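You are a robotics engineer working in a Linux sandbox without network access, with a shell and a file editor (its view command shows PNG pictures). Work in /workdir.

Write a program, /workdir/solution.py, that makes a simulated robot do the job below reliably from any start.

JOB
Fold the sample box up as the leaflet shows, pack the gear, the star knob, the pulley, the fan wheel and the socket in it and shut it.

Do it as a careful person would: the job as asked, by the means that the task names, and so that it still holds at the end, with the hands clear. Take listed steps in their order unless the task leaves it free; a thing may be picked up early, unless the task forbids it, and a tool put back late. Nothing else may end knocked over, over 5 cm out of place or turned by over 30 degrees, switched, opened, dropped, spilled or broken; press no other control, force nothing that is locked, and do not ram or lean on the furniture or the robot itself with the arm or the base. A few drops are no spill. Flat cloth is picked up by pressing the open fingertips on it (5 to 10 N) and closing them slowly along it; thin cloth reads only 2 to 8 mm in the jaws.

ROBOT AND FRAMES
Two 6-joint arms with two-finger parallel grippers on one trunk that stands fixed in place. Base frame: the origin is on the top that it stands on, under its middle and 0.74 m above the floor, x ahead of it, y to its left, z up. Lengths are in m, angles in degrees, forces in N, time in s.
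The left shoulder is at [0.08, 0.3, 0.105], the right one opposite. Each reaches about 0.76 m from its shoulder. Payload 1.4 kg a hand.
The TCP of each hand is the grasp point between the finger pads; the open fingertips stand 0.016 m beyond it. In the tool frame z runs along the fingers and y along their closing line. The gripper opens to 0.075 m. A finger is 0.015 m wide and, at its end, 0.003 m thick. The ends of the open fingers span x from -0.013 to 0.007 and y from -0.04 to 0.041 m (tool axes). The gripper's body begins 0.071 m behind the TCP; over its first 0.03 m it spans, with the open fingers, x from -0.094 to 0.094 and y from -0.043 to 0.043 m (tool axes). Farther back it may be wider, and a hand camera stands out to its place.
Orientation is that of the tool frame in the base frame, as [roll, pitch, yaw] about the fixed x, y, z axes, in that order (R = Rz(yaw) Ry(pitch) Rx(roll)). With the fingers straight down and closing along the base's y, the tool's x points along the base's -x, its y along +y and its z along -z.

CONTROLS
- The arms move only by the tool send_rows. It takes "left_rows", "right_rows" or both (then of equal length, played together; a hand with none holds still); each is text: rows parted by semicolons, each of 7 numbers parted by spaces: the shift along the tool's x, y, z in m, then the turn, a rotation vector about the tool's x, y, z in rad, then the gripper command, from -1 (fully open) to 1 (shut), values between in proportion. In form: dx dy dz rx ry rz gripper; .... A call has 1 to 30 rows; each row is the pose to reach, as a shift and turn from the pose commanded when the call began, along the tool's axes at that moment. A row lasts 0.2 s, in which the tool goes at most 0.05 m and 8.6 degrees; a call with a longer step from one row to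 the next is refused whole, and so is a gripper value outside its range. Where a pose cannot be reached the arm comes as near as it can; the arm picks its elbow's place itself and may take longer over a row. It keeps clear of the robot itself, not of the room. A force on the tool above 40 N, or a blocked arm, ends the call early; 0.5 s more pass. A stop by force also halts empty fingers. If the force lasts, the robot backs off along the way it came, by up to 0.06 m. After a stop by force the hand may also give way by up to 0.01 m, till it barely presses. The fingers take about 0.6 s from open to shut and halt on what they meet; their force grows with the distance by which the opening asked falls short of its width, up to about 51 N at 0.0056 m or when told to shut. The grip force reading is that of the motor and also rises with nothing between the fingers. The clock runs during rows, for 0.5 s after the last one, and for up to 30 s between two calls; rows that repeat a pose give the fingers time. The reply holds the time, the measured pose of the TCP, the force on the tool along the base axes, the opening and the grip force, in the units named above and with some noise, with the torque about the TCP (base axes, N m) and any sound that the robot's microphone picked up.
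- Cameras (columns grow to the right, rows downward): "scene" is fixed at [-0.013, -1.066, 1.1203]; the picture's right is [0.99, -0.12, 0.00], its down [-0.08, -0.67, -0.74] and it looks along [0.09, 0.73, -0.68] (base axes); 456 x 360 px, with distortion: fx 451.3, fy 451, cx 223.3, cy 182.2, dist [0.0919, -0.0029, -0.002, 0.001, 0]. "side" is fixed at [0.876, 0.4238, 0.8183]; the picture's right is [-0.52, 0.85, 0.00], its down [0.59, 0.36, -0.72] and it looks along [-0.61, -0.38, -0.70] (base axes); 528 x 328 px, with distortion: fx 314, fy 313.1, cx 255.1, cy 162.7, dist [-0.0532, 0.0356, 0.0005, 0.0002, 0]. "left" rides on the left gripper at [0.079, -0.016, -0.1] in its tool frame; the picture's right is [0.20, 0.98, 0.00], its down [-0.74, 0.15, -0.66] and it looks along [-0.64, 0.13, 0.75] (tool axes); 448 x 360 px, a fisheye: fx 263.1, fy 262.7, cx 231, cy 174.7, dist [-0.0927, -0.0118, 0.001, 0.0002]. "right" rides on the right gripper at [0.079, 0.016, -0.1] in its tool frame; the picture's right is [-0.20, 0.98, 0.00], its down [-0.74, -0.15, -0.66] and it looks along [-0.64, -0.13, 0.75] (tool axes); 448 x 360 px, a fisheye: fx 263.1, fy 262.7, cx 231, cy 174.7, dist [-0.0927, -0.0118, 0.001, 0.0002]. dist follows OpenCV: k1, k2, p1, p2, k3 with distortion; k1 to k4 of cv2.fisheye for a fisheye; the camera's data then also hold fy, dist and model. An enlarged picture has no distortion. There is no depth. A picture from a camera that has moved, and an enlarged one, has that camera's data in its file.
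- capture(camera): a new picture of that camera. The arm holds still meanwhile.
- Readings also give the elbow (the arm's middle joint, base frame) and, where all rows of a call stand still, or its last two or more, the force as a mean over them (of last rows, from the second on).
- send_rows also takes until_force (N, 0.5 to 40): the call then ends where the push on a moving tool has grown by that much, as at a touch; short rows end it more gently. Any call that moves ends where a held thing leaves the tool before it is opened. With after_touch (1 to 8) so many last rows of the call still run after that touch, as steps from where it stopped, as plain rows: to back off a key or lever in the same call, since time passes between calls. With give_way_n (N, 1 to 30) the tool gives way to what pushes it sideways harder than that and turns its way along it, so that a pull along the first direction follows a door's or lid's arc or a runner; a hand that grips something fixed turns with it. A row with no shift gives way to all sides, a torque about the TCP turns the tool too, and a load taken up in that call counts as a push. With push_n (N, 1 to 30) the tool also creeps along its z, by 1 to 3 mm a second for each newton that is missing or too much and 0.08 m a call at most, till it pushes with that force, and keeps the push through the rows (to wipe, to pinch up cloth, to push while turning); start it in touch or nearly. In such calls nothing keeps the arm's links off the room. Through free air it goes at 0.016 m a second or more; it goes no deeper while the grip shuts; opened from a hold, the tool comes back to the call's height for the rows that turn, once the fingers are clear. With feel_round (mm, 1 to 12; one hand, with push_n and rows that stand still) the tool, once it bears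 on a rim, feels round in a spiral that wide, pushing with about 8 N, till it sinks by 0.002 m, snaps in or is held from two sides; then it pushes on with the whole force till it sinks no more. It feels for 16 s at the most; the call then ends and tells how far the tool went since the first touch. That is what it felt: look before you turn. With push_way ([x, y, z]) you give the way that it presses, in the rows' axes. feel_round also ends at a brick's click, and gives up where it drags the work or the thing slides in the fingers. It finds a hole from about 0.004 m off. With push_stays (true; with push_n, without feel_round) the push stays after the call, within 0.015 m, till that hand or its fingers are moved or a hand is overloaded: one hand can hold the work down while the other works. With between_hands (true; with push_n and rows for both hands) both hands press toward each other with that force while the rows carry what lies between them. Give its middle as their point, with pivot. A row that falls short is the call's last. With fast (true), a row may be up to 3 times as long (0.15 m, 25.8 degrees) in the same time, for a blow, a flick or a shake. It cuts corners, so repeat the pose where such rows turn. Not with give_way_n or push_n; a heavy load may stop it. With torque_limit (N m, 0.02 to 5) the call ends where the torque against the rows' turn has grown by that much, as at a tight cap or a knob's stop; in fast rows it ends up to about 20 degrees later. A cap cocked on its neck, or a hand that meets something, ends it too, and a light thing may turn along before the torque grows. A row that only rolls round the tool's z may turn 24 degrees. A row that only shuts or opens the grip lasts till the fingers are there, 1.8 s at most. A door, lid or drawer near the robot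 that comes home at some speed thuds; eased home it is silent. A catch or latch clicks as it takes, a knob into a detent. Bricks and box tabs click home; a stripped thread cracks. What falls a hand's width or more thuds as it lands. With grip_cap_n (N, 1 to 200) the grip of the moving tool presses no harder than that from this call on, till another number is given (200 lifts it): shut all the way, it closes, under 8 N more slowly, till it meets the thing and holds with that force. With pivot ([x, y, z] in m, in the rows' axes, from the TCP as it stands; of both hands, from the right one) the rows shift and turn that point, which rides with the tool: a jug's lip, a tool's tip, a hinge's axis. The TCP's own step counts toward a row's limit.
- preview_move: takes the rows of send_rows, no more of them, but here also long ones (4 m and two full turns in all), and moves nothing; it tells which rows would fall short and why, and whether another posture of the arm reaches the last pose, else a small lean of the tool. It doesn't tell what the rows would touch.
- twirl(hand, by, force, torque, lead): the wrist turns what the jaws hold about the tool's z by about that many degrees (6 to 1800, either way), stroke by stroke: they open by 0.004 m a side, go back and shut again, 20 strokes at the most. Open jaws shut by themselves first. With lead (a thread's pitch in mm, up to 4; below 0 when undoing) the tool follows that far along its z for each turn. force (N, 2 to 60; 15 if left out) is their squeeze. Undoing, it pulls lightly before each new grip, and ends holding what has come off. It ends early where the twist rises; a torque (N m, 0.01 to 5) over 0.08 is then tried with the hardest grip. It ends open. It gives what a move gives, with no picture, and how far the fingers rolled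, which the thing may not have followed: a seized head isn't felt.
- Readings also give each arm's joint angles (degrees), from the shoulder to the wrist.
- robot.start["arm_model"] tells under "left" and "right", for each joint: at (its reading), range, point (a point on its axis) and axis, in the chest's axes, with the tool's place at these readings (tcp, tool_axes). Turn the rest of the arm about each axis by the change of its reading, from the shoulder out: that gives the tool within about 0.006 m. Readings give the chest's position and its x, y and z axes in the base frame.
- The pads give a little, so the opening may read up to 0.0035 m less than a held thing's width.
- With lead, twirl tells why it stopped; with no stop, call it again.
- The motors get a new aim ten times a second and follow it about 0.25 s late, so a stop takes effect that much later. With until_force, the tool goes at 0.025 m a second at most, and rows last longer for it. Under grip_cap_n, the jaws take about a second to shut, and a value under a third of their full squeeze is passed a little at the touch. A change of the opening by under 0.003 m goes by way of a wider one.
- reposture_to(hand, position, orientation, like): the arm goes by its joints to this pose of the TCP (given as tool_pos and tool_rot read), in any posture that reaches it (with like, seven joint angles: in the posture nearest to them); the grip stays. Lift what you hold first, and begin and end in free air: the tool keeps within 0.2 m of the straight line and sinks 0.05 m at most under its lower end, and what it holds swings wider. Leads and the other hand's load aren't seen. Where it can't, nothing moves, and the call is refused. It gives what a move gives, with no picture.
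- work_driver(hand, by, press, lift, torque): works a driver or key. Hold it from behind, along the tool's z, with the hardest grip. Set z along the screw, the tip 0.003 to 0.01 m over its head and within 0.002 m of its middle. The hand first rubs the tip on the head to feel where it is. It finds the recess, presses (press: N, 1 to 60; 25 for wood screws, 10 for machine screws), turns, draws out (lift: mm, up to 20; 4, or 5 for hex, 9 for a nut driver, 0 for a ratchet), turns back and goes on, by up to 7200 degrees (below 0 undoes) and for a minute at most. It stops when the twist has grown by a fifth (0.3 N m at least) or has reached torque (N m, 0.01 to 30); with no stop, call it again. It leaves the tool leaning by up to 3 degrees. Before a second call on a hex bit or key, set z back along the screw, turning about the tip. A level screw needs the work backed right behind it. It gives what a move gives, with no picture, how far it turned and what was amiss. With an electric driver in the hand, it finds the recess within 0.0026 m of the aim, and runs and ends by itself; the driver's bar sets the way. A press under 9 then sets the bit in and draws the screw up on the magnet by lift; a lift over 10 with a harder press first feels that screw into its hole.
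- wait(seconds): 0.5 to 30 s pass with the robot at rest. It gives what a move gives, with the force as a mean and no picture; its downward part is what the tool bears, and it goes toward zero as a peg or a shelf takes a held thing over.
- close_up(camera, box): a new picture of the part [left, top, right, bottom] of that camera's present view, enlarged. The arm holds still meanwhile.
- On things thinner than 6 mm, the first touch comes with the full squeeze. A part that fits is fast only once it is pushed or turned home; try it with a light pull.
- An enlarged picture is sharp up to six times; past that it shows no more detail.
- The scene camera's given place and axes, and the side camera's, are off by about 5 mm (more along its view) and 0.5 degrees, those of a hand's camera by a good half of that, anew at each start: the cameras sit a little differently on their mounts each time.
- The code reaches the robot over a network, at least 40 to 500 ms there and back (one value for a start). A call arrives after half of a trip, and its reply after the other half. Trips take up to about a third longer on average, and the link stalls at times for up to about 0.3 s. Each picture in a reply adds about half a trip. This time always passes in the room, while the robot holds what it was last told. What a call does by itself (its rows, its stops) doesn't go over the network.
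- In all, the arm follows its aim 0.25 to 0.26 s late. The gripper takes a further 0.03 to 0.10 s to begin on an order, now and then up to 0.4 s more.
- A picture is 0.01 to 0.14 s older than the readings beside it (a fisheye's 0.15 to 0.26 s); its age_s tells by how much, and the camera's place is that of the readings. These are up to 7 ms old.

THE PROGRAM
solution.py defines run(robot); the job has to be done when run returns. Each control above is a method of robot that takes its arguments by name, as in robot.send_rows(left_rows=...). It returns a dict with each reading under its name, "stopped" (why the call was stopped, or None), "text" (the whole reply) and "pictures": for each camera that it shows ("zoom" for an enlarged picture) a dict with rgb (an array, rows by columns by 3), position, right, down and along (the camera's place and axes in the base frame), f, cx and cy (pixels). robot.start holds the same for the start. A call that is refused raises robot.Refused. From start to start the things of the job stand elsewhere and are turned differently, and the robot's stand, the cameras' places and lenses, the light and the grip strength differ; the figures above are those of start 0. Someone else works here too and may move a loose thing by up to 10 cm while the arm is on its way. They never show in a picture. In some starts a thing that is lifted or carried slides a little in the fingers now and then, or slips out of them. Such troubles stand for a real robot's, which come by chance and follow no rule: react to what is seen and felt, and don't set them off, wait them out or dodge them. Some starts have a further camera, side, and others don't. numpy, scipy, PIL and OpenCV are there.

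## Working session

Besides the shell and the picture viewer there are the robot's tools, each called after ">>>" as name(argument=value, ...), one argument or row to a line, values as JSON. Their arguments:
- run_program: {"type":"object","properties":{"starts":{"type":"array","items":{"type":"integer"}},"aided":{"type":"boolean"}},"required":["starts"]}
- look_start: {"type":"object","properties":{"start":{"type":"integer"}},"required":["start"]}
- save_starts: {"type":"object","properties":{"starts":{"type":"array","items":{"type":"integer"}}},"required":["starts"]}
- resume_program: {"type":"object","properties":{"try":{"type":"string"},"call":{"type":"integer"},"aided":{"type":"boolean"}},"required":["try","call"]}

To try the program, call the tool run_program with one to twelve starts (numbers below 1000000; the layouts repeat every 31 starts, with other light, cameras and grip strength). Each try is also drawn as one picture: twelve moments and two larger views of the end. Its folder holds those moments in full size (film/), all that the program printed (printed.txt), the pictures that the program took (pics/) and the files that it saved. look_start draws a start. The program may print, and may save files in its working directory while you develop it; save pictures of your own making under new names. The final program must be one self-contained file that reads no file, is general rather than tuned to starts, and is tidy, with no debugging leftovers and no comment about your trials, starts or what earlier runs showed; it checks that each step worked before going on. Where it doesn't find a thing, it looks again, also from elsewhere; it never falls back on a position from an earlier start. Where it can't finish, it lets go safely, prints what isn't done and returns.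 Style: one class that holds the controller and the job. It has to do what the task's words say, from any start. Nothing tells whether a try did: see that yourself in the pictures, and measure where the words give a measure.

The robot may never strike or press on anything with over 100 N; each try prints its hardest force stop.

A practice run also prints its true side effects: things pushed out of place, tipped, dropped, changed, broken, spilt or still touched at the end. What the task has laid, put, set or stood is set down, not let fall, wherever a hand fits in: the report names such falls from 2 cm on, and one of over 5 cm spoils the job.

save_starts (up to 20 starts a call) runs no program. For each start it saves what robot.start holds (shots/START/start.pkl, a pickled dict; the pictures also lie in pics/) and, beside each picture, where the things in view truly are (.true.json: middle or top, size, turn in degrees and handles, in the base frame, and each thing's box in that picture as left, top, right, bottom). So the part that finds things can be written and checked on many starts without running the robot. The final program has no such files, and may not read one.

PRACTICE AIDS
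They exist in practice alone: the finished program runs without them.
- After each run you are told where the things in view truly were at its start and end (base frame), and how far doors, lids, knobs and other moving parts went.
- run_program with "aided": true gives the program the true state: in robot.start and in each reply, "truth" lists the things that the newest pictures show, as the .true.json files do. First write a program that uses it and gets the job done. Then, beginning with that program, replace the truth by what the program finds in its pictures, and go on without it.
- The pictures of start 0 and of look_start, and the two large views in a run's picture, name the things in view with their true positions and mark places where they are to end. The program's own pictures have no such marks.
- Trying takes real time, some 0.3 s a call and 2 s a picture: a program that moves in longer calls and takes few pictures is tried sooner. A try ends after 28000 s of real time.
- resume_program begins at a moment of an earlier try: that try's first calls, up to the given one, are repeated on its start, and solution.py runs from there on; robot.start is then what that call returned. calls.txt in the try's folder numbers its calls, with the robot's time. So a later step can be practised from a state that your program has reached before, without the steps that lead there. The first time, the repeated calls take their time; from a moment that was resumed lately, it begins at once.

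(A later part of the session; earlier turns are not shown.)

```bash
cd /workdir; cat runs/052_start0/dev.txt; echo ------; cat runs/052_start3/dev.txt | cut -c1-220 | head -150
```

```text
19 RESYNC (np.float64(4.215186602749852), np.float64(0.311994433457211)) 
TROUBLE no free way for the right arm
end n 34 t 52 real 100 cpu 2
------
40 calibration 19 [1.1 1.1 1.8 2.1 3.7 1.8 1.7 3.0 21 1.2 1.4 1.8 1.8 0.9 1.4 2.1 2.9 1.4 1.7 3.3 3.7] prior 3.8 1.4 
survey box [-0.2 -1.4] -0.1  edge -45 327 at [216 41] 62 ['scene', 'side']
  offsets (array([0.1, 0.6, 0.2, 0.3, 0.2, 2.2]), array([4.1, 1.9, -1.6])) (array([0.2, 0.4, 0.7, 2.8, 1.3, 1.0]), array([15.7, 1.2, -4.7]))
  board [2.5 -1.1] g [3.7 -0.5] sk [1.6 -0.1] p [2.2 0.1] fw [2.3 0.5] s [2.8 0.3] yaw -2
== MARK 44 survey t=75 cpu=7
  plan rs m1.00: l (-1, 0, 28) 
48 look  | err box [0.0 -1.9] -0.2  share 0.95 cpu 0.1
53 nip 64.6 62.8 7.9 
58 nip 67.8 58.3 7.2 
63 look moved [1.9 2.0] 0 rs=23 | err box [0.2 -1.8] -0.2 rs-4 share 0.94 cpu 0.2
  plan rs m1.00: l (-1, 12, 0, 0) | r (180, 15, 95) [-40 0.0]
68 look  | err box [1.3 -1.8] -0.3  share 0.94 cpu 0.1
73 look  | err box [0.9 -1.9] -0.3 rs-4 share 0.89 cpu 0.1
  holder r z -1.7 lean 14 F [-1.8 -0.3 18.3]
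79 over l at [61 0.5 26] lag [0.2 -0.5 1.4] F [2.3 -1.7 4.5] w 0.0 rbe=-3 rfe=-3 rs=136
84 look rbe=-1 rfe=-1 rs=80 | err box [1.4 -2.2] -0.2  share 0.95 cpu 0.2
== MARK 84 fold the right side t=139 cpu=8
84 station [218 44] 62 merit 1.00 
  plan ls m0.88: l (1, -25, 28) 
90 look moved [-1.4 2.2] 0  | err box [1.4 -2.2] -0.1  share 0.92 cpu 0.1
95 nip 68.0 65.7 14.2 
100 nip 68.2 60.4 8.6 
105 look moved [-2.6 2.7] 0 ls=22 | err box [1.1 -2.2] -0.1  share 0.91 cpu 0.2
  plan ls m0.93: r (-1, 12, 0, -22) | l (135, 15, 0) [40 -30]
109 look  | err box [1.0 -2.1] -0.1  share 0.93 cpu 0.1
114 look  | err box [1.0 -2.1] 0.1  share 0.93 cpu 0.1
  holder l z 1.4 lean 15 F [0.5 1.6 22]
118 over r at [-61 -21 26] lag [-0.7 -1.0 0.5] F [-7.1 -0.4 3.2] w 0.1 lbe=-2 lfe=-2 ls=135
123 look ls=80 | err box [0.5 -2.1] -0.0  share 0.93 cpu 0.2
== MARK 123 fold the left side t=209 cpu=10
123 station [305 -15.3] 45 merit 0.93 
  plan  m1.00: r ('left side', 0, 1, 0) 
129 look  | err box [0.4 -2.1] -0.1  share 0.92 cpu 0.1
132 pinch r at [-91 0.0 23] lag [-1.4 -0.2 -0.2] F [-1.2 -0.5 0.2] w 2.5 moved [-4.8 1.8] 0 ls=89
138 look moved [-5.4 2.6] 1 ls=80 | err box [0.9 -1.2] -0.2  share 0.92 cpu 0.1
  plan rfe m0.70: l (210, 0.5, 28, -15) | r (180, 15, 50) [-45 55]
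142 look  | err box [0.8 0.2] -0.1  share 0.83 cpu 0.1
147 look  | err box [1.0 -2.2] -0.2  share 0.86 cpu 0.1
  holder r z -0.6 lean 15 F [-0.4 1.0 15.9]
149 over l at [53 -80 22] lag [-2.1 -0.4 0.8] F [2.2 -7.3 2.4] w 0.0 rfe=103 rs=92
154 look rfe=58 rs=80 | err box [1.4 -2.3] -0.3  share 0.86 cpu 0.2
== MARK 154 fold the right front ear t=262 cpu=12
  plan lfe m1.00: r (90, 0, 28, 0) | l (135, 15, 0) [45 35]
160 look moved [-1.4 2.3] 0  | err box [0.7 -0.5] -0.3  share 0.89 cpu 0.1
165 look  | err box [0.6 -1.9] -0.3  share 0.90 cpu 0.1
  holder l z 1.0 lean 15 F [0.7 1.5 21]
167 over r at [-56 -72 23] lag [3.2 -1.9 0.8] F [-2.8 -1.1 -0.7] w 0.2 lfe=102 ls=82
172 look lfe=57 ls=80 | err box [0.8 -2.2] -0.3  share 0.86 cpu 0.2
== MARK 172 fold the left front ear t=294 cpu=13
  plan wt iw m0.80: r (-1, 30, 0) | l (180, 30, -95) [0.0 50]
178 look  | err box [0.7 -2.2] -0.3  share 0.85 cpu 0.1
183 look  | err box [1.1 -1.5] 0.1  share 0.91 cpu 0.1
  holder l z -2.6 lean 29 F [-1.7 2.2 18.4]
186 bend r at [0.7 -117 7.5] lag [-0.7 0.2 0.4] F [2.8 -2.6 2.3] w 9.6 iw=11 wt=99
190 look iw=2 wt=50 | err box [1.1 -0.1] -0.1  share 0.92 cpu 0.2
== MARK 190 crease the inner wall t=321 cpu=14
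  plan fw m0.80: r (-1, 30, 0) | l stay [-0.4 49]
194 look  | err box [1.3 0.1] 0.0  share 0.89 cpu 0.1
  holder l z -2.1 lean 29 F [-3.0 2.1 18.8]
197 lift r at [0.8 -78 36] lag [-0.8 -0.5 4.5] F [2.3 -9.8 -0.1] w 0.0 fw=91 lfe=103 rfe=103 rs=67 wt=39
201 look fw=43 lfe=65 ls=67 | err box [2.5 0.3] 0.3 fw-3 lfe-9 rs+7 ls+14 share 0.67 cpu 0.2
== MARK 201 raise the front wall t=335 cpu=14
  plan ls rs lfe rfe fw wt iw m0.83: r (-1, 15, 0) | l stay [-1.6 49]
205 look moved [-2.6 -0.1] -0 rfe=65 | err box [2.5 0.1] 0.4 rfe-8 lfe-7 rs+4 share 0.77 cpu 0.1
  holder l z -2.0 lean 29 F [-2.6 1.4 18.0]
207 upright r at [0.2 -60 53] lag [-0.2 -7.4 -1.0] F [1.8 -6.5 1.6] w 33.0 fw=96 lfe=114 rfe=114 rs=70 wt=46
209 roll r at [0.8 -58 50] lag [-0.8 -6.5 -1.3] F [2.1 -5.3 3.4] w 32.8 lfe=121 rfe=121 rs=73 wt=55
211 roll r at [1.3 -57 49] lag [-1.3 -5.5 -4.0] F [1.4 -6.6 9.3] w 32.8 moved [-2.5 -0.1] -0 iw=5 lfe=126 rfe=126 rs=75 wt=60
213 roll r at [0.8 -58 48] lag [-0.8 -4.1 -8.2] F [-1.2 -6.9 23] w 32.7 moved [-2.5 -0.1] -0 iw=7 lfe=128 rfe=129 wt=62
215 roll r at [-1.6 -58 43] lag [1.6 -3.3 -13.2] F [-1.9 -4.9 34] w 32.6 moved [-2.5 -0.1] -0 lfe=130 rfe=131 rs=78 wt=64
221 look moved [-2.2 -1.2] -0 fw=54 iw=1 lfe=79 rfe=79 wt=51 | err box [1.1 0.8] -0.1 iw+16 wt-6 fw-4 lfe-21 rfe-21 share 0.78 cpu 0.3
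roll the inner wall home: the inner wall is caught on the ears
222 station [302 -17.3] 45 merit 1.00 
  plan ls rs lfe rfe fw wt iw m0.86: r (-1, 15, 0) | l (180, 15, -95) [-35 50]
227 look ls=78 | err box [1.1 0.7] -0.0 iw+11 ls-3 wt-4 lfe-20 fw-3 rfe-21 share 0.81 cpu 0.1
232 look  | err box [1.1 0.7] -0.1 iw+8 wt-3 lfe-20 rfe-20 share 0.84 cpu 0.1
  holder l z -0.9 lean 14 F [-3.0 1.4 22]
234 upright r at [-1.1 -62 54] lag [1.1 -5.6 -1.9] F [1.6 -9.4 3.1] w 32.8 fw=93 lfe=107 rfe=107 wt=47
236 roll r at [-0.2 -60 50] lag [0.2 -4.6 -1.0] F [-0.3 -6.2 3.6] w 32.6 iw=4 lfe=112 rfe=112 wt=60
238 roll r at [0.1 -60 47] lag [-0.1 -3.1 -2.7] F [-3.3 -5.9 8.5] w 32.2 iw=7 lfe=116 ls=81 rfe=116 rs=81 wt=66
240 roll r at [-0.0 -60 48] lag [0.0 -1.5 -7.4] F [-1.3 -7.3 18.5] w 32.2 iw=10
242 roll r at [-2.5 -61 42] lag [2.5 -0.8 -12.0] F [-3.8 -4.4 32] w 32.1 iw=14 lfe=117 ls=83 rfe=117 rs=83 wt=68
248 look fw=55 iw=2 lfe=80 ls=80 rfe=81 rs=80 wt=51 | err box [1.2 0.8] 0.0 iw+4 lfe-19 rfe-21 share 0.86 cpu 0.3
roll the inner wall home: the inner wall is caught on the ears
249 station [302 -17.2] 45 merit 1.00 
  plan ls rs lfe rfe fw wt iw m0.87: r (-1, 15, 0) | l (180, 30, -50) [0.0 50]
254 look  | err box [1.2 0.6] 0.0 iw+4 lfe-19 rfe-21 share 0.86 cpu 0.1
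259 look  | err box [0.9 0.4] 0.1 iw+4 lfe-17 rfe-19 share 0.88 cpu 0.1
  holder l z -0.6 lean 29 F [-3.0 0.6 20]
261 upright r at [-0.8 -62 53] lag [0.8 -5.6 -1.4] F [1.6 -8.4 4.4] w 33.4 fw=93 lfe=106 rfe=107 wt=49
263 roll r at [-0.2 -60 50] lag [0.2 -4.5 -0.6] F [2.1 -7.4 3.4] w 32.8 iw=6 lfe=109 rfe=109 wt=59
265 roll r at [0.3 -60 47] lag [-0.3 -3.1 -2.2] F [0.1 -6.9 9.1] w 32.5 iw=9 lfe=112 rfe=112 rs=82 wt=67
267 roll r at [0.2 -61 46] lag [-0.2 -1.2 -6.0] F [-2.7 -6.5 16.0] w 32.7 iw=13 rs=84 wt=70
269 roll r at [-1.7 -61 39] lag [1.7 -0.8 -9.2] F [-1.9 -4.5 26] w 32.7 rs=90 wt=82
275 look fw=57 iw=3 lfe=81 rfe=81 rs=80 wt=52 | err box [1.2 0.5] 0.1 wt+3 fw-3 lfe-18 rfe-20 share 0.87 cpu 0.3
roll the inner wall home: the inner wall is caught on the ears
276 station [303 -17.8] 45 merit 1.00 
  plan ls rs lfe rfe fw wt iw m0.85: r (-1, 40, 0) | l (225, 30, 95) [0.0 50]
281 look fw=55 | err box [1.2 0.4] 0.0 lfe-17 share 0.84 cpu 0.1
286 look  | err box [1.4 0.2] -0.1 iw+3 lfe-16 rfe-17 share 0.92 cpu 0.1
  holder l z -1.8 lean 29 F [-3.3 3.9 22]
288 upright r at [0.5 -64 54] lag [-0.5 -4.8 -0.6] F [-0.3 -8.7 2.9] w 32.9 fw=92 lfe=104 rfe=105 wt=49
290 roll r at [1.4 -62 52] lag [-1.4 -4.2 -1.1] F [-1.3 -5.8 0.9] w 33.0 iw=6 lfe=107 rfe=107 wt=58
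292 roll r at [1.5 -60 49] lag [-1.5 -3.0 -2.3] F [-5.5 -4.3 6.1] w 32.7 iw=10 lfe=110 ls=82 rfe=110 wt=66
294 roll r at [1.8 -60 47] lag [-1.8 -2.1 -5.6] F [-4.8 -5.9 16.6] w 32.7 iw=14 ls=84 wt=69
296 roll r at [1.3 -60 39] lag [-1.3 -1.7 -8.0] F [-5.7 -3.2 23] w 32.7 ls=90 wt=82
302 look fw=59 iw=3 lfe=82 ls=80 rfe=82 wt=53 | err box [1.1 0.7] 0.1 iw+4 fw-3 lfe-17 rfe-18 share 0.87 cpu 0.3
roll the inner wall home: the inner wall is caught on the ears
303 station [303 -18.1] 45 merit 1.00 
  plan ls rs lfe rfe fw wt iw m0.97: r (-1, 15, 0) | l (180, 15, -95) [-35 50]
308 look fw=55 | err box [1.3 0.5] 0.1 lfe-16 iw+3 share 0.85 cpu 0.1
313 look wt=51 | err box [1.2 0.6] -0.2 iw+3 fw-3 lfe-13 rfe-16 share 0.86 cpu 0.1
  holder l z -0.2 lean 15 F [-2.8 1.7 22]
315 upright r at [-0.7 -62 53] lag [0.7 -5.6 -0.8] F [1.1 -9.6 4.4] w 33.3 fw=93 lfe=106 rfe=108
317 roll r at [0.2 -60 49] lag [-0.2 -4.3 -0.3] F [2.0 -6.6 4.5] w 32.6 iw=6 lfe=109 wt=60
319 roll r at [0.8 -60 47] lag [-0.8 -2.8 -2.4] F [0.5 -7.1 8.1] w 32.5 iw=10 lfe=112 ls=82 rfe=112 rs=82 wt=66
321 roll r at [0.3 -61 46] lag [-0.3 -1.2 -6.0] F [-1.3 -5.4 16.4] w 32.5 iw=14 ls=84 rs=84 wt=69
323 roll r at [-1.5 -61 39] lag [1.5 -0.9 -9.1] F [-0.9 -4.7 26] w 32.5 fw=91 ls=90 rs=90 wt=81
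329 look fw=57 iw=3 lfe=81 ls=80 rfe=81 rs=80 wt=52 | err box [1.2 0.8] 0.2 wt+3 fw-3 lfe-13 rfe-15 share 0.91 cpu 0.3
roll the inner wall home: the inner wall is caught on the ears
330 station [303 -17.8] 45 merit 1.00 
  plan ls rs lfe rfe fw wt iw m0.94: r (-1, 15, 0) | l (225, 30, 95) [0.0 50]
335 look fw=55 | err box [0.9 0.5] -0.0 lfe-12 share 0.85 cpu 0.1
340 look  | err box [1.2 0.5] 0.0 iw+3 lfe-11 rfe-12 share 0.90 cpu 0.1
  holder l z -1.8 lean 29 F [-3.1 2.0 22]
342 upright r at [-1.0 -62 53] lag [1.0 -5.5 -1.1] F [3.2 -10.8 3.5] w 33.1 fw=93 lfe=106 rfe=107 wt=49
344 roll r at [-0.4 -60 50] lag [0.4 -4.6 -1.0] F [2.5 -6.2 4.0] w 32.8 iw=7 lfe=108 wt=58
346 roll r at [0.1 -60 47] lag [-0.1 -2.7 -2.4] F [-0.5 -5.9 5.9] w 32.7 iw=10 lfe=111 ls=82 rfe=111 wt=66
348 roll r at [-0.2 -60 46] lag [0.2 -1.7 -5.9] F [-0.6 -6.9 17.8] w 32.8 iw=15 ls=84 wt=69
350 roll r at [-2.2 -60 39] lag [2.2 -1.3 -9.1] F [-1.6 -3.8 26] w 32.8 fw=91 ls=90 wt=81
356 look fw=57 iw=4 lfe=81 ls=80 rfe=81 wt=52 | err box [1.1 1.0] -0.1 wt+4 fw-3 lfe-11 rfe-12 share 0.89 cpu 0.3
roll the inner wall home: the inner wall is caught on the ears
357 station [303 -17.9] 45 merit 1.00 
  plan ls rs lfe rfe fw wt iw m0.81: r (-1, 15, 0) | l (180, 42, 0) [0.0 50]
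362 look  | err box [1.0 0.8] 0.0 rfe-11 lfe-10 share 0.90 cpu 0.1
367 look moved [-1.6 -5.1] 0 fw=54 | err box [1.1 0.5] -0.0 iw+3 lfe-8 rfe-10 share 0.91 cpu 0.1
  holder l z -0.0 lean 42 F [-4.2 4.5 23]
369 upright r at [-0.9 -62 53] lag [0.9 -5.7 -1.6] F [1.2 -8.8 2.9] w 33.4 fw=93 lfe=105 rfe=106 rs=79 wt=47
371 roll r at [-0.4 -60 50] lag [0.4 -4.8 -0.9] F [1.7 -6.3 4.7] w 33.3 iw=8 lfe=108 rfe=108 wt=58
373 roll r at [0.1 -60 47] lag [-0.1 -3.0 -2.6] F [-1.3 -5.4 8.7] w 32.8 iw=11 lfe=111 rfe=111 rs=82 wt=65
375 roll r at [0.2 -60 46] lag [-0.2 -2.0 -6.0] F [0.7 -7.0 18.7] w 32.8 iw=15 rs=84 wt=68
377 roll r at [-1.1 -61 38] lag [1.1 -0.6 -8.4] F [-1.7 -3.2 24] w 32.8 fw=91 lfe=109 rfe=109 rs=91 wt=84
383 look fw=57 iw=5 lfe=81 rfe=81 rs=80 wt=52 | err box [1.2 0.8] 0.1 wt+4 fw-3 lfe-10 rfe-10 share 0.91 cpu 0.3
roll the inner wall home: the inner wall is caught on the ears
TROUBLE could not roll the inner wall home
end n 384 t 567 real 986 cpu 22
```

```bash
cd /workdir; for s in 2 18; do echo ---- $s; grep -n "calibration\|survey\|offsets\|RESYNC" runs/052_start$s/dev.txt | cut -c1-250; tail -42 runs/052_start$s/dev.txt | cut -c1-220; done
```

```text
---- 2
1:40 calibration 19 [2.5 5.1 3.0 25 2.3 0.8 2.4 2.1 1.2 0.9 1.7 0.7 2.2 1.5 1.9 1.6 1.5 2.1 2.3 1.9 2.3] prior 5.2 1.6 
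2:survey box [1.3 -1.7] -0.2  edge -45 324 at [231 63] 39 ['scene', 'side']
3:  offsets (array([-0.2, 0.8, -0.8, -5.6, -0.0, 1.0]), array([-25, -0.1, -1.2])) (array([-0.2, 0.3, 0.3, 1.1, -1.0, -3.9]), array([7.7, 0.4, -1.5]))
5:== MARK 44 survey t=74 cpu=7
  holder l z -2.2 lean 29 F [-2.2 2.1 18.5]
214 upright r at [-0.0 -62 53] lag [0.0 -5.1 -0.9] F [2.9 -5.9 1.2] w 33.3 moved [-2.6 0.4] -0 fw=94 lfe=113 rfe=113 rs=70 wt=50
216 roll r at [0.2 -59 51] lag [-0.2 -6.2 -1.8] F [0.5 -5.9 3.2] w 33.0 moved [-2.6 0.4] -0 fw=97 lfe=122 rfe=122 rs=73 wt=56
218 roll r at [1.1 -58 49] lag [-1.1 -4.7 -4.6] F [0.6 -7.7 12.5] w 32.7 moved [-2.6 0.4] -0 iw=5 lfe=126 rfe=127 rs=75 wt=60
220 roll r at [-0.6 -58 49] lag [0.6 -3.3 -8.4] F [-1.8 -6.6 25] w 32.7 moved [-2.6 0.4] -0 iw=7 lfe=129 rfe=129 wt=62
  >> 221 stopped in row 4 (right hand): the force on the tool passed its limit at 49 N (the readings are from after the stop); the commanded pose is now the measured one
Traceback (most recent call last):
  File "/workdir/devbot.py", line 115, in go
    for stage in s.stages()[first:]: s.work_through(*stage)
                                     ~~~~~~~~~~~~~~^^^^^^^^
  File "/workdir/core.py", line 1728, in work_through
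    self.perform(task.step(self))
    ~~~~~~~~~~~~^^^^^^^^^^^^^^^^^
  File "/workdir/core.py", line 1705, in perform
    next(step, None)
    ~~~~^^^^^^^^^^^^
  File "/workdir/core.py", line 1419, in roll_front
    self.follow(hand, [way], speed=5, turn=4)
    ~~~~~~~~~~~^^^^^^^^^^^^^^^^^^^^^^^^^^^^^^
  File "/workdir/core.py", line 778, in follow
    self.send(hand, rows + rows[-1:] * dwell, **options)
    ~~~~~~~~~^^^^^^^^^^^^^^^^^^^^^^^^^^^^^^^^^^^^^^^^^^^
  File "/workdir/core.py", line 752, in send
    self.follow(OTHER[hand], [self.aimed(OTHER[hand])])
    ~~~~~~~~~~~^^^^^^^^^^^^^^^^^^^^^^^^^^^^^^^^^^^^^^^^
  File "/workdir/core.py", line 778, in follow
    self.send(hand, rows + rows[-1:] * dwell, **options)
    ~~~~~~~~~^^^^^^^^^^^^^^^^^^^^^^^^^^^^^^^^^^^^^^^^^^^
  File "/workdir/core.py", line 746, in send
    reply = self.call('send_rows', **{f'{hand}_rows': ';'.join(text)}, **options)
  File "/workdir/devbot.py", line 52, in call
    r=BoxPacker.call(s,control,**a);s.n+=1
  File "/workdir/core.py", line 729, in call
    reply = getattr(self.robot, control)(**arguments)
Refused: row 1 steps farther than a row can; nothing moved
CRASH Refused('row 1 steps farther than a row can; nothing moved')
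end n 221 t 358 real 595 cpu 16
---- 18
1:40 calibration 19 [1.3 2.5 2.4 2.4 1.6 1.6 1.4 1.6 0.9 2.1 1.4 2.7 2.1 1.5 1.8 1.7 2.9 1.0 2.4 2.2 0.7] prior 4.1 1.5 
2:survey box [1.2 0.6] -0.1  edge -45 327 at [228 26] 13 ['scene', 'side']
3:  offsets (array([-0.2, 0.4, 0.3, -1.3, -0.9, -3.7]), array([-2.4, -0.1, 0.1])) (array([0.1, 0.1, 0.1, -3.5, 1.2, 0.9]), array([-13.6, 1.3, -0.2]))
5:== MARK 44 survey t=77 cpu=7
76:229 RESYNC (np.float64(15.37957752442353), np.float64(1.9342513308379718)) 
77:231 RESYNC (np.float64(32.3505884929923), np.float64(8.844288250308889)) 
  plan ls rs lfe rfe fw wt iw m0.80: r (-1, 30, 0) | l (180, 30, -50) [0.0 50]
229 RESYNC (np.float64(15.37957752442353), np.float64(1.9342513308379718)) 
231 RESYNC (np.float64(32.3505884929923), np.float64(8.844288250308889)) 
Traceback (most recent call last):
  File "/workdir/devbot.py", line 115, in go
    for stage in s.stages()[first:]: s.work_through(*stage)
                                     ~~~~~~~~~~~~~~^^^^^^^^
  File "/workdir/core.py", line 1728, in work_through
    self.perform(task.step(self))
    ~~~~~~~~~~~~^^^^^^^^^^^^^^^^^
  File "/workdir/core.py", line 1700, in perform
    self.take_up(plan)
    ~~~~~~~~~~~~^^^^^^
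  File "/workdir/devbot.py", line 107, in take_up
    BoxPacker.take_up(s,plan)
    ~~~~~~~~~~~~~~~~~^^^^^^^^
  File "/workdir/core.py", line 965, in take_up
    arrive(hold)
    ~~~~~~^^^^^^
  File "/workdir/core.py", line 954, in arrive
    self.approach(option.hand, option.ways[0])
    ~~~~~~~~~~~~~^^^^^^^^^^^^^^^^^^^^^^^^^^^^^
  File "/workdir/core.py", line 925, in approach
    self.travel(hand, goal, way.width)
    ~~~~~~~~~~~^^^^^^^^^^^^^^^^^^^^^^^
  File "/workdir/core.py", line 867, in travel
    self.send(hand, rows[-1:] * 2)
    ~~~~~~~~~^^^^^^^^^^^^^^^^^^^^^
  File "/workdir/core.py", line 746, in send
    reply = self.call('send_rows', **{f'{hand}_rows': ';'.join(text)}, **options)
  File "/workdir/devbot.py", line 52, in call
    r=BoxPacker.call(s,control,**a);s.n+=1
  File "/workdir/core.py", line 729, in call
    reply = getattr(self.robot, control)(**arguments)
Refused: row 1 steps farther than a row can; nothing moved
CRASH Refused('row 1 steps farther than a row can; nothing moved')
end n 231 t 386 real 664 cpu 15
```

```bash
cd /workdir; ls runs | tr '\n' ' '; for r in 024 025 026 027; do for d in runs/${r}_*; do echo "== $d"; grep -i "ear\|rfe\|lfe\|rs=\|ls=" $d/printed.txt | tail -14 | cut -c1-200; done; done
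```

```text
003_start4 004_start30 005_start1 006_start1 007_start1 008_start1 009_start1 010_start1 011_start1 012_start1 013_start1 014_start1 015_start1 016_start1 017_start1 018_start1 019_start1 020_start1 021_start1 022_start1 023_start0 024_start1 025_start1 026_start1 027_start1 028_start1 029_start1 029_start2 029_start3 029_start4 030_start1 031_start1 032_start1 033_start1 034_start1 035_start1 036_start1 037_start1 038_start1 039_start1 040_start1 041_start1 042_start1 043_start1 044_start1 045_start1 046_start1 047_start1 048_start1 049_start31 049_start33 049_start34 049_start38 049_start49 049_start53 049_start54 049_start61 050_start33 050_start34 050_start49 050_start53 051_start0 051_start12 051_start18 051_start2 051_start3 051_start5 052_start0 052_start12 052_start18 052_start2 052_start3 052_start5 == runs/024_start1
32 held t=56 box [-3.  1.  2.] y70 t0 ls=44
35 free t=61 box [1. 0. 2.] y70 t0 ls=18
42 held t=74 box [ 2. -0.  2.] y70 t0 ls=18
45 free t=79 box [-1.  1.  2.] y70 t0 ls=18
49  t=85 box [0. 0. 2.] y70 t0 ls=18
54  t=96 box [0. 0. 2.] y70 t0 ls=46
56  t=98 box [0. 0. 2.] y70 t0 ls=58
58  t=99 box [0. 0. 2.] y70 t0 ls=63
60  t=101 box [0. 0. 2.] y70 t0 ls=70
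62  t=102 box [0. 0. 2.] y70 t0 ls=91
64  t=104 box [0. 0. 2.] y70 t0 ls=99
66 free t=106 box [0. 0. 2.] y70 t0 ls=53
== runs/025_start1
74 free t=113 box [-0.  0.  2.] y70 t0 ls=53 rs=5
77 held 15 t=132 box [-0.  0.  3.] y70 t1 ls=103 rs=5
79 free t=136 box [-0. -0.  2.] y70 t0 ls=59 rs=5
81 held 0 t=140 box [-0. -0.  2.] y70 t0 ls=122 rs=5
83 free t=143 box [-0. -0.  2.] y70 t0 ls=66 rs=5
85 held 0 t=147 box [-0. -0.  1.] y70 t0 lbe=-12 lfe=-12 ls=141 rs=6
87 free t=150 box [-0. -0.  2.] y70 t0 lbe=-1 lfe=-1 ls=76 rs=6
90 held 15 t=170 box [-0. -0.  1.] y70 t0 lbe=-24 lfe=-24 ls=145 rs=6
92 free t=173 box [-0. -0.  2.] y70 t0 lbe=-11 lfe=-11 ls=86 rs=6
94 held 0 t=177 box [-0. -0.  1.] y70 t0 lbe=-77 lfe=-77 ls=161 rs=6
96 free t=181 box [-0. -0.  2.] y70 t0 lbe=-38 lfe=-38 ls=91 rs=6
99 held 20 t=206 box [-0. -0.  1.] y70 t0 lbe=-79 lfe=-79 ls=161 rs=6
101 free t=209 box [-0. -0.  2.] y70 t0 lbe=-45 lfe=-45 ls=97 rs=6
103 later t=230 box [-0. -0.  2.] y70 t0 lbe=-45 lfe=-45 ls=97 rs=6
== runs/026_start1
     0.1 box [1. 0. 2.] y70 t0 ls=18
     0.1 box [1. 0. 2.] y70 t0 ls=18
     10.2 box [ 3. -0.  2.] y70 t0 ls=18
     9.6 box [2. 1. 2.] y70 t0 ls=18 rs=5
     8.0 box [2. 1. 2.] y70 t0 ls=18 rs=9
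     14.1 box [2. 1. 2.] y70 t0 ls=18 rs=14
     11.5 box [2. 1. 2.] y70 t0 ls=18 rs=19
     8.5 box [2. 1. 2.] y70 t0 ls=18 rs=24
     9.6 box [2. 1. 2.] y70 t0 ls=18 rs=30
     0.0 box [ 5. -1.  2.] y71 t0 ls=18 rs=10
== runs/027_start1
33 held t=58 box [-2. -0.  2.] y70 t0 ls=49
36 free t=63 box [2. 0. 2.] y70 t0 ls=22
45 held t=80 box [ 2. -0.  2.] y71 t0 ls=22 rs=57
48 free t=85 box [-3.  1.  2.] y70 t0 ls=21 rs=26
54 hold t=94 box [0. 0. 2.] y70 t0 ls=21 rs=26
58 over t=107 box [0. 0. 2.] y70 t0 lbe=-3 lfe=-3 ls=136 rs=26
60 corr t=108 box [-0.  0.  2.] y70 t0 lbe=-11 lfe=-11 ls=140 rs=26
63 free t=128 box [-0.  0.  2.] y70 t0 lbe=-1 lfe=-1 ls=84 rs=26
70 hold t=140 box [-0.  0.  2.] y70 t0 lbe=-1 lfe=-1 ls=84 rs=26
74 over t=150 box [-0.  0.  1.] y70 t0 lbe=-1 lfe=-1 ls=84 rbe=-3 rfe=-3 rs=136
76 corr t=152 box [-0.  0.  1.] y70 t0 lbe=-1 lfe=-1 ls=84 rbe=-10 rfe=-10 rs=140
79 free t=171 box [-0.  0.  2.] y70 t0 lbe=-1 lfe=-1 ls=84 rbe=-1 rfe=-1 rs=84
```

```bash
cd /workdir; for r in 035 037 038 039; do for d in runs/${r}_*; do echo "== $d"; cat $d/printed.txt | tail -32 | cut -c1-200; done; done
```

```text
== runs/035_start1
  fold the front wall: r (-1, 30, 0) m0.80 (6) | (180, 30, -95) [0.0 50] m0.75
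142 bend r at [-0.3 -118 7.6] lag [0.3 0.3 -0.6] F [-4.4 -4.3 1.3] w 9.6 fw=2 iw=11 wt=100
144 back r at [0.1 -128 -13.6] lag [-0.1 0.2 0.9] F [1.9 -2.9 -0.8] w 0.0 iw=2 wt=53
146 lift r at [0.1 -78 35] lag [-0.1 0.2 5.4] F [1.2 -8.4 0.7] w 0.0 fw=91 lfe=103 rfe=100 wt=49
147 trim r at [0.1 -78 35] lag [-0.1 0.2 5.4] F [1.2 -8.4 0.7] w 0.0 
149 over r at [-0.3 -107 73] lag [0.3 -0.5 0.5] F [0.7 -0.9 -1.7] w 0.0 fw=47 lfe=94 rfe=90
151 roll r at [-0.3 -73 71] lag [0.3 -5.7 -0.3] F [4.3 -4.1 0.9] w 0.0 fw=68 wt=61
153 roll r at [-0.5 -55 62] lag [0.5 -5.1 0.3] F [-0.7 -0.6 0.8] w 0.0 fw=80 iw=4 rfe=95 wt=71
155 roll r at [-0.3 -68 57] lag [0.3 -10.2 -0.4] F [-3.0 0.1 0.7] w 50.3 iw=7 lfe=89 rfe=99 wt=79
157 roll r at [-0.4 -65 46] lag [0.4 -8.6 -1.0] F [0.1 -1.7 4.0] w 50.3 fw=83 ls=88 rfe=101 wt=90
159 roll r at [-0.7 -60 40] lag [0.7 -6.6 -3.4] F [1.7 -3.1 10.5] w 38.6 fw=87 iw=14 lfe=92 rfe=103
161 roll r at [-0.7 -61 38] lag [0.7 -3.8 -9.3] F [-1.8 -2.9 23] w 35.4 iw=20 wt=87
163 roll r at [-1.6 -63 35] lag [1.6 -5.1 -10.4] F [-2.2 -3.4 25] w 31.0 iw=27 rfe=100 wt=84
165 roll r at [-1.7 -64 34] lag [1.7 -7.1 -11.4] F [-3.3 -4.1 27] w 26.7 iw=35 rfe=99 wt=82
169 trim r at [0.7 -69 28] lag [-0.7 -2.5 -5.3] F [-3.8 -1.4 11.1] w 16.1 fw=90 iw=58 ls=90 rfe=92 wt=96
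171 shut r at [0.7 -69 28] lag [-0.7 -2.7 -5.3] F [-3.4 -2.5 9.7] w 16.0 
173 look fw=51 iw=31 lfe=89 ls=84 rfe=89 wt=55
== MARK 173 front t=326
real 204 cpu 1
== runs/037_start1
aim reset right
[-0.2 -65 23] [0.0 0.0 0.0]
172 start r at [0.7 -69 28] lag [-1.0 3.7 -5.5] F [-3.4 -2.5 9.7] w 16.0 
174 go (0, 5, 0, 30) r at [0.7 -69 29] lag [-0.7 -3.4 -1.3] F [2.6 -4.3 4.3] w 16.0 
    [('front wall', 90.6, 0.002), ('wall top', 96.1, 0.047), ('inner wall', 59.7, 0.046)]
176 go (0, 9, 0, 30) r at [1.0 -68 31] lag [-1.0 -3.7 0.5] F [-1.7 -2.5 -1.9] w 15.7 iw=60
    [('front wall', 90.6, 0.003), ('wall top', 95.7, 0.048), ('inner wall', 60.3, 0.047)]
178 go (0, 9, 0, 60) r at [0.9 -68 32] lag [-0.9 -3.5 -0.2] F [0.4 -4.5 -0.6] w 14.6 iw=67 wt=91
    [('front wall', 90.4, 0.004), ('wall top', 91.2, 0.049), ('inner wall', 67.0, 0.049)]
  >> 179 stopped in row 2 (right hand): the force on the tool passed its limit at 40 N (the readings are from after the stop); the commanded pose is now the measured one
180 go (2, 4, 20, 30) r at [1.4 -69 33] lag [0.0 0.0 0.0] F [-2.3 0.5 0.5] w 25.1 moved [0.9 -1.7] 0 iw=54 wt=88
    [('front wall', 90.2, 0.002), ('wall top', 88.9, 0.047), ('inner wall', 54.8, 0.047)]
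182 go (2, -6, 20, 30) r at [1.9 -68 21] lag [-1.9 -2.5 -4.3] F [-0.5 -3.3 7.4] w 20.4 moved [0.9 -1.7] 0 iw=59 wt=96
    [('front wall', 90.6, 0.002), ('wall top', 96.2, 0.047), ('inner wall', 59.5, 0.046)]
184 go (0, -6, 0, 30) r at [2.1 -68 21] lag [-2.1 -3.8 -3.9] F [-1.7 -2.9 10.7] w 18.4 moved [0.7 -1.6] 0 iw=69 wt=89
    [('front wall', 90.6, 0.002), ('wall top', 89.5, 0.047), ('inner wall', 69.2, 0.047)]
186 go (0, -2, 0, 60) r at [2.6 -69 23] lag [-2.6 -3.4 -2.3] F [-2.3 -5.0 4.4] w 15.3 moved [1.1 -1.2] -0 iw=84 wt=79
    [('front wall', 90.6, 0.003), ('wall top', 79.4, 0.048), ('inner wall', 84.6, 0.049)]
188 go (0, -2, 30, 60) r at [1.7 -64 21] lag [-1.7 -8.1 -0.1] F [0.1 -1.4 0.9] w 32.7 iw=65 lfe=91 ls=88
    [('front wall', 89.2, 0.002), ('wall top', 79.7, 0.047), ('inner wall', 65.8, 0.048)]
real 50 cpu 0
== runs/038_start1
  fold the front wall: r (-1, 30, 0) m0.80 (6) | (180, 30, -95) [0.0 50] m0.75
142 bend r at [-0.4 -119 8.1] lag [0.4 2.1 -1.2] F [0.4 -3.7 3.2] w 10.5 fw=3 iw=11 wt=97
145 lift r at [-0.2 -78 35] lag [0.2 -0.5 4.8] F [1.2 -9.1 -0.4] w 0.0 fw=91 iw=2 lfe=104 rfe=100 wt=47
148 roll r at [0.5 -75 73] lag [-0.5 1.9 0.3] F [-1.8 0.6 -1.7] w 0.0 fw=66 lfe=94 rfe=90 wt=60
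150 roll r at [0.5 -55 63] lag [-0.5 1.7 -0.4] F [-3.3 -0.5 0.1] w 0.0 fw=77 iw=4 rfe=93 wt=72
152 roll r at [0.8 -71 56] lag [-0.8 -2.9 -0.6] F [0.1 -0.4 3.7] w 53.9 fw=80 iw=7 rfe=99 wt=80
154 roll r at [0.8 -67 45] lag [-0.8 -3.0 -1.0] F [1.1 -0.3 5.0] w 51.9 iw=9 ls=89 wt=92
156 roll r at [0.2 -64 39] lag [-0.2 0.4 -4.2] F [0.5 -2.0 18.0] w 40.2 fw=82 iw=25 wt=87
158 roll r at [0.1 -65 36] lag [-0.1 0.8 -9.1] F [-3.1 -1.4 20] w 32.9 fw=88 iw=68 rs=92 wt=59
160 roll r at [1.0 -67 17.6] lag [-1.0 2.2 -2.1] F [0.3 -1.4 3.6] w 21.9 iw=57 lfe=89 rfe=89 wt=92
162 roll r at [1.5 -65 10.1] lag [-1.5 0.4 -2.5] F [2.3 -0.5 4.5] w 28.5 wt=96
164 shut r at [1.4 -73 10.1] lag [-1.4 2.4 -2.6] F [-0.7 -1.9 6.8] w 8.5 fw=90 iw=110 wt=69
166 shut r at [1.5 -73 10.0] lag [-1.5 2.4 -2.5] F [-1.0 -1.4 6.2] w 9.1 
168 shut r at [1.6 -73 10.3] lag [-1.6 2.5 -2.7] F [1.2 -1.6 5.1] w 8.7 
170 shut r at [1.5 -73 10.0] lag [-1.5 2.5 -2.4] F [1.9 -2.1 6.1] w 9.2 iw=107 wt=72
173 look iw=103 wt=74
== MARK 173 front t=331
real 178 cpu 1
== runs/039_start1
['stopped', 'text', 'time', 'chest position', 'chest axes', 'truth', 'pictures']
175 go (0, -72, 62) (0, 0, 0) r at [-0.6 -71 63] lag [0.6 -0.7 -1.0] F [0.6 -0.3 1.1] w 0.0 
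    [('front wall', 89.6, 0.002), ('wall top', 75.2, 0.047), ('inner wall', 103.6, 0.048)]
  >> 176 heard: click, click
['stopped', 'text', 'time', 'chest position', 'chest axes', 'heard', 'truth', 'pictures']
177 go (0, -72, 49) (0, 0, -5) r at [-3.3 -72 48] lag [3.3 -0.3 0.8] F [2.9 -0.4 6.8] w 0.0 iw=97 wt=81
    [('front wall', 89.4, 0.002), ('wall top', 81.1, 0.047), ('inner wall', 97.9, 0.048)]
['stopped', 'text', 'time', 'chest position', 'chest axes', 'truth', 'pictures']
179 go (0, -72, 48) (0, 0, -15) r at [-4.1 -71 47] lag [4.1 -0.8 1.4] F [-1.8 0.2 17.0] w 0.0 iw=95 wt=83
    [('front wall', 89.5, 0.002), ('wall top', 83.4, 0.047), ('inner wall', 95.6, 0.047)]
['stopped', 'text', 'time', 'chest position', 'chest axes', 'truth', 'pictures']
181 go (0, -72, 48) (0, 0, -25) r at [-6.5 -71 43] lag [6.5 -1.3 5.4] F [-1.5 0.9 24] w 0.0 iw=88 wt=91
    [('front wall', 89.6, 0.002), ('wall top', 91.1, 0.047), ('inner wall', 88.0, 0.046)]
['stopped', 'text', 'time', 'chest position', 'chest axes', 'truth', 'pictures']
183 go (0, -72, 80) (0, 0, 0) r at [-0.9 -71 80] lag [0.9 -0.6 0.2] F [1.9 -0.2 0.3] w 0.0 
    [('front wall', 89.3, 0.002), ('wall top', 91.3, 0.047), ('inner wall', 87.8, 0.046)]
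== MARK 186 pressed t=343
real 47 cpu 0
```

```bash
cd /workdir; for s in 2 3; do echo "== $s"; grep -A40 "fold the left front ear" runs/051_start$s/dev.txt | grep -v "look  |" | cut -c1-170 | head -48; done; grep -n "def fold_front" -A62 src_v2/e_fold.py | cut -c1-170
```

```text
== 2
== MARK 186 fold the left front ear t=302 cpu=15
  plan ls rs lfe rfe fw wt iw m0.80: r (-1, 30, 0) | l (180, 30, -95) [0.0 50]
  holder l z -3.2 lean 29 F [-2.6 5.4 20]
201 bend r at [1.4 -119 8.0] lag [-1.4 1.8 -0.1] F [3.3 -4.2 3.7] w 9.2 iw=11 wt=101
205 lift r at [0.6 -78 36] lag [-0.6 -0.5 4.2] F [0.8 -5.5 0.3] w 0.0 fw=93 iw=2 lfe=106 rfe=107 wt=45
208 roll r at [0.9 -65 44] lag [-0.9 -4.4 -0.0] F [4.1 0.7 7.5] w 52.1 fw=86 iw=9 lfe=108 rfe=117 rs=91 wt=89
210 roll r at [-2.0 -60 36] lag [2.0 -4.8 -9.5] F [-3.1 -2.3 27] w 42.9 iw=14 wt=87
  >> 211 stopped in row 3 (right hand): the force on the tool passed its limit at 47 N (the readings are from after the stop); the commanded pose is now the measured one
217 look fw=55 iw=2 lfe=88 ls=79 rfe=93 rs=80 wt=55 | err box [0.2 -0.8] -0.3 iw+10 wt-50 fw+41 share 0.67 cpu 0.8
fold the front wall: the right arm was stopped: stopped in row 3 (right hand): the force on the tool passed its limit at 47 N (the readings are from after the stop); the 
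218 station [281 -37] 45 merit 1.00 
  plan ls rs lfe rfe fw wt iw m0.80: r (-1, 30, 0) | l (180, 30, -95) [0.0 50]
223 look fw=49 wt=52 | err box [0.3 -0.9] -0.4  share 0.79 cpu 0.2
  holder l z 3.2 lean 31 F [-0.4 -0.6 3.7]
232 bend r at [3.7 -128 15.4] lag [-3.7 11.1 -7.5] F [-1.8 -2.3 21] w 7.7 fw=83 lfe=95 wt=65
236 lift r at [-1.5 -78 30] lag [1.5 0.2 10.1] F [2.2 -5.9 -0.3] w 0.2 fw=91 lfe=99 rfe=99 wt=47
239 roll r at [-0.9 -71 42] lag [0.9 0.9 2.2] F [1.0 -3.2 16.2] w 55.9 iw=13 lfe=108 rfe=109 rs=91 wt=86
  >> 240 stopped in row 5 (right hand): the force on the tool passed its limit at 41 N (the readings are from after the stop); the commanded pose is now the measured one
246 look moved [-3.5 5.2] -1 fw=52 iw=5 lfe=88 rfe=93 rs=80 wt=53 | err box [0.3 -0.9] -0.3 iw-5 share 0.87 cpu 0.8
fold the front wall: the right arm was stopped: stopped in row 5 (right hand): the force on the tool passed its limit at 41 N (the readings are from after the stop); the 
247 station [274 -35] 44 merit 1.00 
  plan ls rs lfe rfe fw wt iw m0.80: r (-1, 30, 0) | l (180, 30, -95) [0.0 50]
  holder l z 4.0 lean 32 F [0.1 1.0 2.0]
261 bend r at [2.6 -124 12.0] lag [-2.6 7.6 -4.1] F [-0.6 -2.3 16.6] w 8.5 fw=92 lfe=104 rfe=106 wt=55
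266 lift r at [-4.9 -78 33] lag [4.9 0.1 7.5] F [-1.8 0.4 0.0] w 0.1 moved [-0.4 9.6] -1 fw=76 lfe=88 rfe=93 wt=48
269 roll r at [-2.6 -65 42] lag [2.6 -4.2 1.5] F [-0.7 -1.9 16.7] w 52.5 moved [-0.4 9.6] -1 fw=87 iw=13 lfe=108 ls=91 rfe=108 rs=91 wt=89
  >> 270 stopped in row 5 (right hand): the force on the tool passed its limit at 42 N (the readings are from after the stop); the commanded pose is now the measured one
276 look moved [-6.9 33] -3 fw=64 iw=7 lfe=88 ls=79 rfe=93 rs=80 wt=60 | err box [0.6 -24] -0.3 wt-33 fw+31 lfe+20 rfe+5 share 0.47 cpu 0.7
fold the front wall: the right arm was stopped: stopped in row 5 (right hand): the force on the tool passed its limit at 42 N (the readings are from after the stop); the 
277 station [305 -14.6] 45 merit 1.07 
  plan  m1.05: r ('left side', 0, -1, 0) 
282 look moved [-1.0 4.0] -0 fw=52 wt=52 | err box [0.6 -0.1] -0.3 wt+7 fw+11 share 0.51 cpu 0.1
285 pinch r at [-94 -4.2 17.0] lag [1.6 4.2 6.5] F [-1.5 -0.5 0.0] w 2.4 moved [-6.7 -0.1] 0 ls=90
291 look moved [-9.7 2.3] 0 ls=79 | err box [0.4 -0.7] -0.3  share 0.84 cpu 0.1
  plan ls rs lfe rfe fw wt iw m0.82: r (-1, 30, -20) | l (180, 30, -95) [0.0 50]
== 3
== MARK 192 fold the left front ear t=316 cpu=15
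  plan ls rs lfe rfe fw wt iw m0.80: r (-1, 30, 0) | l (180, 30, -95) [0.0 50]
  holder l z -2.0 lean 29 F [-1.7 2.9 18.6]
207 bend r at [1.4 -117 8.4] lag [-1.4 -0.3 -0.5] F [2.7 -2.1 2.4] w 9.6 fw=1 iw=10 wt=102
210 lift r at [0.6 -78 34] lag [-0.6 -0.2 5.7] F [1.4 -7.2 -1.4] w 0.0 fw=93 iw=1 lfe=105 rfe=106 wt=46
213 roll r at [1.0 -66 45] lag [-1.0 -3.9 -0.8] F [-2.6 -0.2 3.3] w 51.8 fw=82 iw=8 rfe=109 rs=90 wt=91
215 roll r at [-1.3 -64 35] lag [1.3 -0.7 -8.6] F [-2.8 -3.0 26] w 40.1 iw=22 lfe=101 rfe=107 rs=92 wt=86
  >> 216 stopped in row 3 (right hand): the force on the tool passed its limit at 44 N (the readings are from after the stop); the commanded pose is now the measured one
222 look fw=48 iw=8 lfe=88 ls=80 rfe=91 rs=80 wt=55 | err box [1.0 -1.2] -0.1 iw+66 wt-55 fw+48 share 0.57 cpu 0.8
fold the front wall: the right arm was stopped: stopped in row 3 (right hand): the force on the tool passed its limit at 44 N (the readings are from after the stop); the 
223 station [302 -17.2] 46 merit 1.00 
  plan ls rs lfe rfe fw wt iw m0.80: r (-1, 30, 0) | l (180, 30, -95) [0.0 50]
228 look fw=46 | err box [1.1 -1.0] -0.0  share 0.80 cpu 0.2
  holder l z 3.9 lean 32 F [-1.7 2.1 4.4]
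237 bend r at [2.7 -122 11.4] lag [-2.7 5.5 -3.5] F [-0.4 -3.3 20] w 7.6 fw=92 lfe=104 rfe=105 wt=57
243 lift r at [-1.4 -78 27] lag [1.4 0.3 12.7] F [-2.6 -2.2 -1.1] w 0.1 lfe=98 rfe=98 wt=49
246 roll r at [-2.1 -65 37] lag [2.1 -5.0 7.0] F [0.1 -0.7 7.2] w 52.7 fw=88 iw=18 rfe=101 rs=91 wt=89
248 roll r at [-2.8 -64 18.5] lag [2.8 -0.6 8.1] F [-3.6 -0.9 2.3] w 29.4 iw=46 lfe=90 ls=90 rfe=90 wt=97
  >> 249 stopped in row 5 (right hand): the held thing left the tool; the commanded pose is now the measured one
  >> 251 stopped in row 10 (right hand): the held thing left the tool; the commanded pose is now the measured one
255 look moved [-8.1 -1.6] -0 fw=51 lfe=88 ls=80 rfe=88 rs=80 wt=42 | err box [1.3 -0.7] -0.1 iw-36 wt+31 share 0.87 cpu 0.8
fold the front wall: the left arm was stopped: stopped in row 10 (right hand): the held thing left the tool; the commanded pose is now the measured one
256 station [297 -24] 46 merit 1.00 
  plan ls rs lfe rfe fw wt iw m0.86: r (-1, 30, 0) | l (180, 30, -95) [0.0 50]
  holder l z -2.3 lean 29 F [-3.3 2.0 18.1]
270 bend r at [3.9 -137 19.3] lag [-3.9 20 -11.4] F [-0.3 -6.5 11.8] w 7.4 fw=55 iw=30 wt=74
273 lift r at [-0.2 -79 37] lag [0.2 0.7 3.5] F [1.1 -6.5 -0.3] w 0.2 fw=91 iw=34 lfe=101 rfe=100 wt=46
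276 roll r at [-0.8 -79 41] lag [0.8 9.0 3.0] F [1.9 -1.7 1.8] w 51.6 fw=48 iw=45 lfe=88 rfe=91 wt=56
278 roll r at [-0.0 -96 27] lag [0.0 31 -0.9] F [-6.4 -7.4 5.7] w 30.7 fw=30 iw=37 lfe=87 wt=75
  >> 279 stopped in row 3 (right hand): the held thing left the tool; the commanded pose is now the measured one
285 look fw=42 wt=54 | err box [1.0 -0.4] -0.2 iw+6 wt-9 share 0.88 cpu 0.7
fold the front wall: the right arm was stopped: stopped in row 3 (right hand): the held thing left the tool; the commanded pose is now the measured one
285 station [299 -26] 46 merit 1.00 
  plan ls rs lfe rfe fw wt iw m0.71: r (-1, 40, 0) | l (135, 30, -95) [35 50]
290 look moved [-3.6 -14.9] -1 fw=40 | err box [1.0 -1.9] -0.1 iw-4 share 0.85 cpu 0.1
fold the front wall: the box has been moved
158:    def fold_front(self, top=118):
159-        """Creases the overhanging inner wall between the jaws, pushes the front wall up and rolls the inner wall home."""
160-        def bending(lean, hook, *grasp, spare=0):
161-            inner = np.array([0, -114, 3.5 + spare])
162-            width = max(9, (inner - PANELS['wall top'].hinge - 48.8 * ray(hook)) @ leaning(90, lean + 90) + 1.5 + spare)
163-            return astride(inner, lean, width, (spare == 0) * (2.5 * sin(hook) * Y - 4 * Z), *grasp)
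164-
165-        def lifting(wall, *grasp, gap=0):
166-            contact = max(wall, 45)
167-            inner = PANELS['front wall'].hinge + 45.2 * ray(wall) - 9 * ray(contact) + (4 + gap) * ray(contact - 90)
168-            return astride(inner, 45, 0, 5.5 * (gap == 0) * ray(contact + 90), *grasp)
169-
170-        def rolling(wall, hook, lean, width, load, *grasp, gap=0):
171-            T = panel_poses(self.front_folds(wall, hook))['inner wall']
172-            inner = apply(T, (0, -158, -gap - 2.5 * max(0, cos(wall + hook + lean - 90))))
173-            return astride(inner, lean, width, -load * Z, *grasp)
174-
175-        def route(*grasp):
176-            fork = bending(50, 0, *grasp, spare=7)
177-            before = fork._replace(pose=shifted(fork.pose, -62 * Y))
178-            bend = [bending(*stage, *grasp) for stage in ((50, 0), (35, 30), (15, 60), (0, 84), (-15, 104), (90 - top, top))]
179-            loose = bending(20, 58, *grasp, spare=4)
180-            away = loose._replace(pose=shifted(loose.pose, 70 * ray(60)))
181-            near = lifting(0, *grasp, gap=10)
182-            back = [bending(0, 84, *grasp, spare=2), loose, away, away] + [
183-                Way(shifted(near.pose, (0, y, z))) for y, z in ((-55, 72), (-55, 25), (-18, 0), (0, 0))]
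184-            lift = [lifting(wall, *grasp) for wall in np.linspace(0, 97, 8)]
185-            over = [lifting(48, *grasp, gap=6), rolling(52, 56, 35, 0, 0, *grasp, gap=8)]
186-            roll = [rolling(*stage, *grasp) for stage in ((66, 68, 25, 0, 0), (78, 82, 10, 0, 1), (83, 90, 0, 54, 2), (86, 106, 0, 52, 3),
187-                                                          (89, 122, 0, 38, 5), (90, 140, 0, 30, 3))]
188-            roll += [astride(np.array([0, -50, z]), 0, 29, 0 * Z, *grasp) for z in (14, 6)]
189-            return [before._replace(pose=shifted(before.pose, 50 * Z)), before, fork], bend, back, lift, over, roll
190-
191-        options = []
192-        for grasp in product((1, -1), (0, 15, 30, 40, -15, -30, -40), (0, 20, -20)):
193-            start, bend, back, lift, over, roll = route(*grasp)
194-            ways = start + bend[2::3] + back[4::3] + lift[-1:] + roll[1::3]
195-            options += [Option(abs(grasp[1]) / 150 + abs(grasp[2]) / 200, hand, ways, grasp) for hand in HANDS]
196-        scene = self.obstacles(family('front wall') + ['left front ear', 'right front ear'])
197-        plan = self.with_holder(options, [scene], dict.fromkeys(TRAY, 90.0), [(0, 50), (35, 50), (-35, 50)], [], leans=(15, 30, 42))
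198-        yield plan
199-        hand, grasp = plan.work.hand, plan.work.choice
200-        start, bend, back, lift, over, roll = route(*grasp)
201-        self.follow(hand, start[1:], grip_cap_n=25)
202-        self.follow(hand, bend, speed=8)
203-        self.note('bend', hand)
204-        self.follow(hand, back)
205-        self.follow(hand, lift, speed=8)
206-        self.trim(hand)
207-        self.note('lift', hand)
208-        self.follow(hand, over, speed=12)
209-        for part in (roll[:4], roll[4:6], roll[6:]):
210-            self.follow(hand, part, speed=6)
211-            self.note('roll', hand)
212-        home = Way(shifted(roll[-1].pose, -6 * Y))
213-        self.follow(hand, [home], dwell=5, grip_cap_n=50)
214-        self.note('shut', hand)
215-        self.grip(hand, 30)
216-        press = astride(np.array([0, -72, 48]), 0, 0, -22 * Z, *grasp)
217-        hover = Way(shifted(press.pose, 16 * Z))
218-        self.follow(hand, [hover._replace(width=30), hover, hover])
219-        self.follow(hand, [Way(press.pose), press], speed=4, dwell=3)
220-        self.note('press', hand)
```

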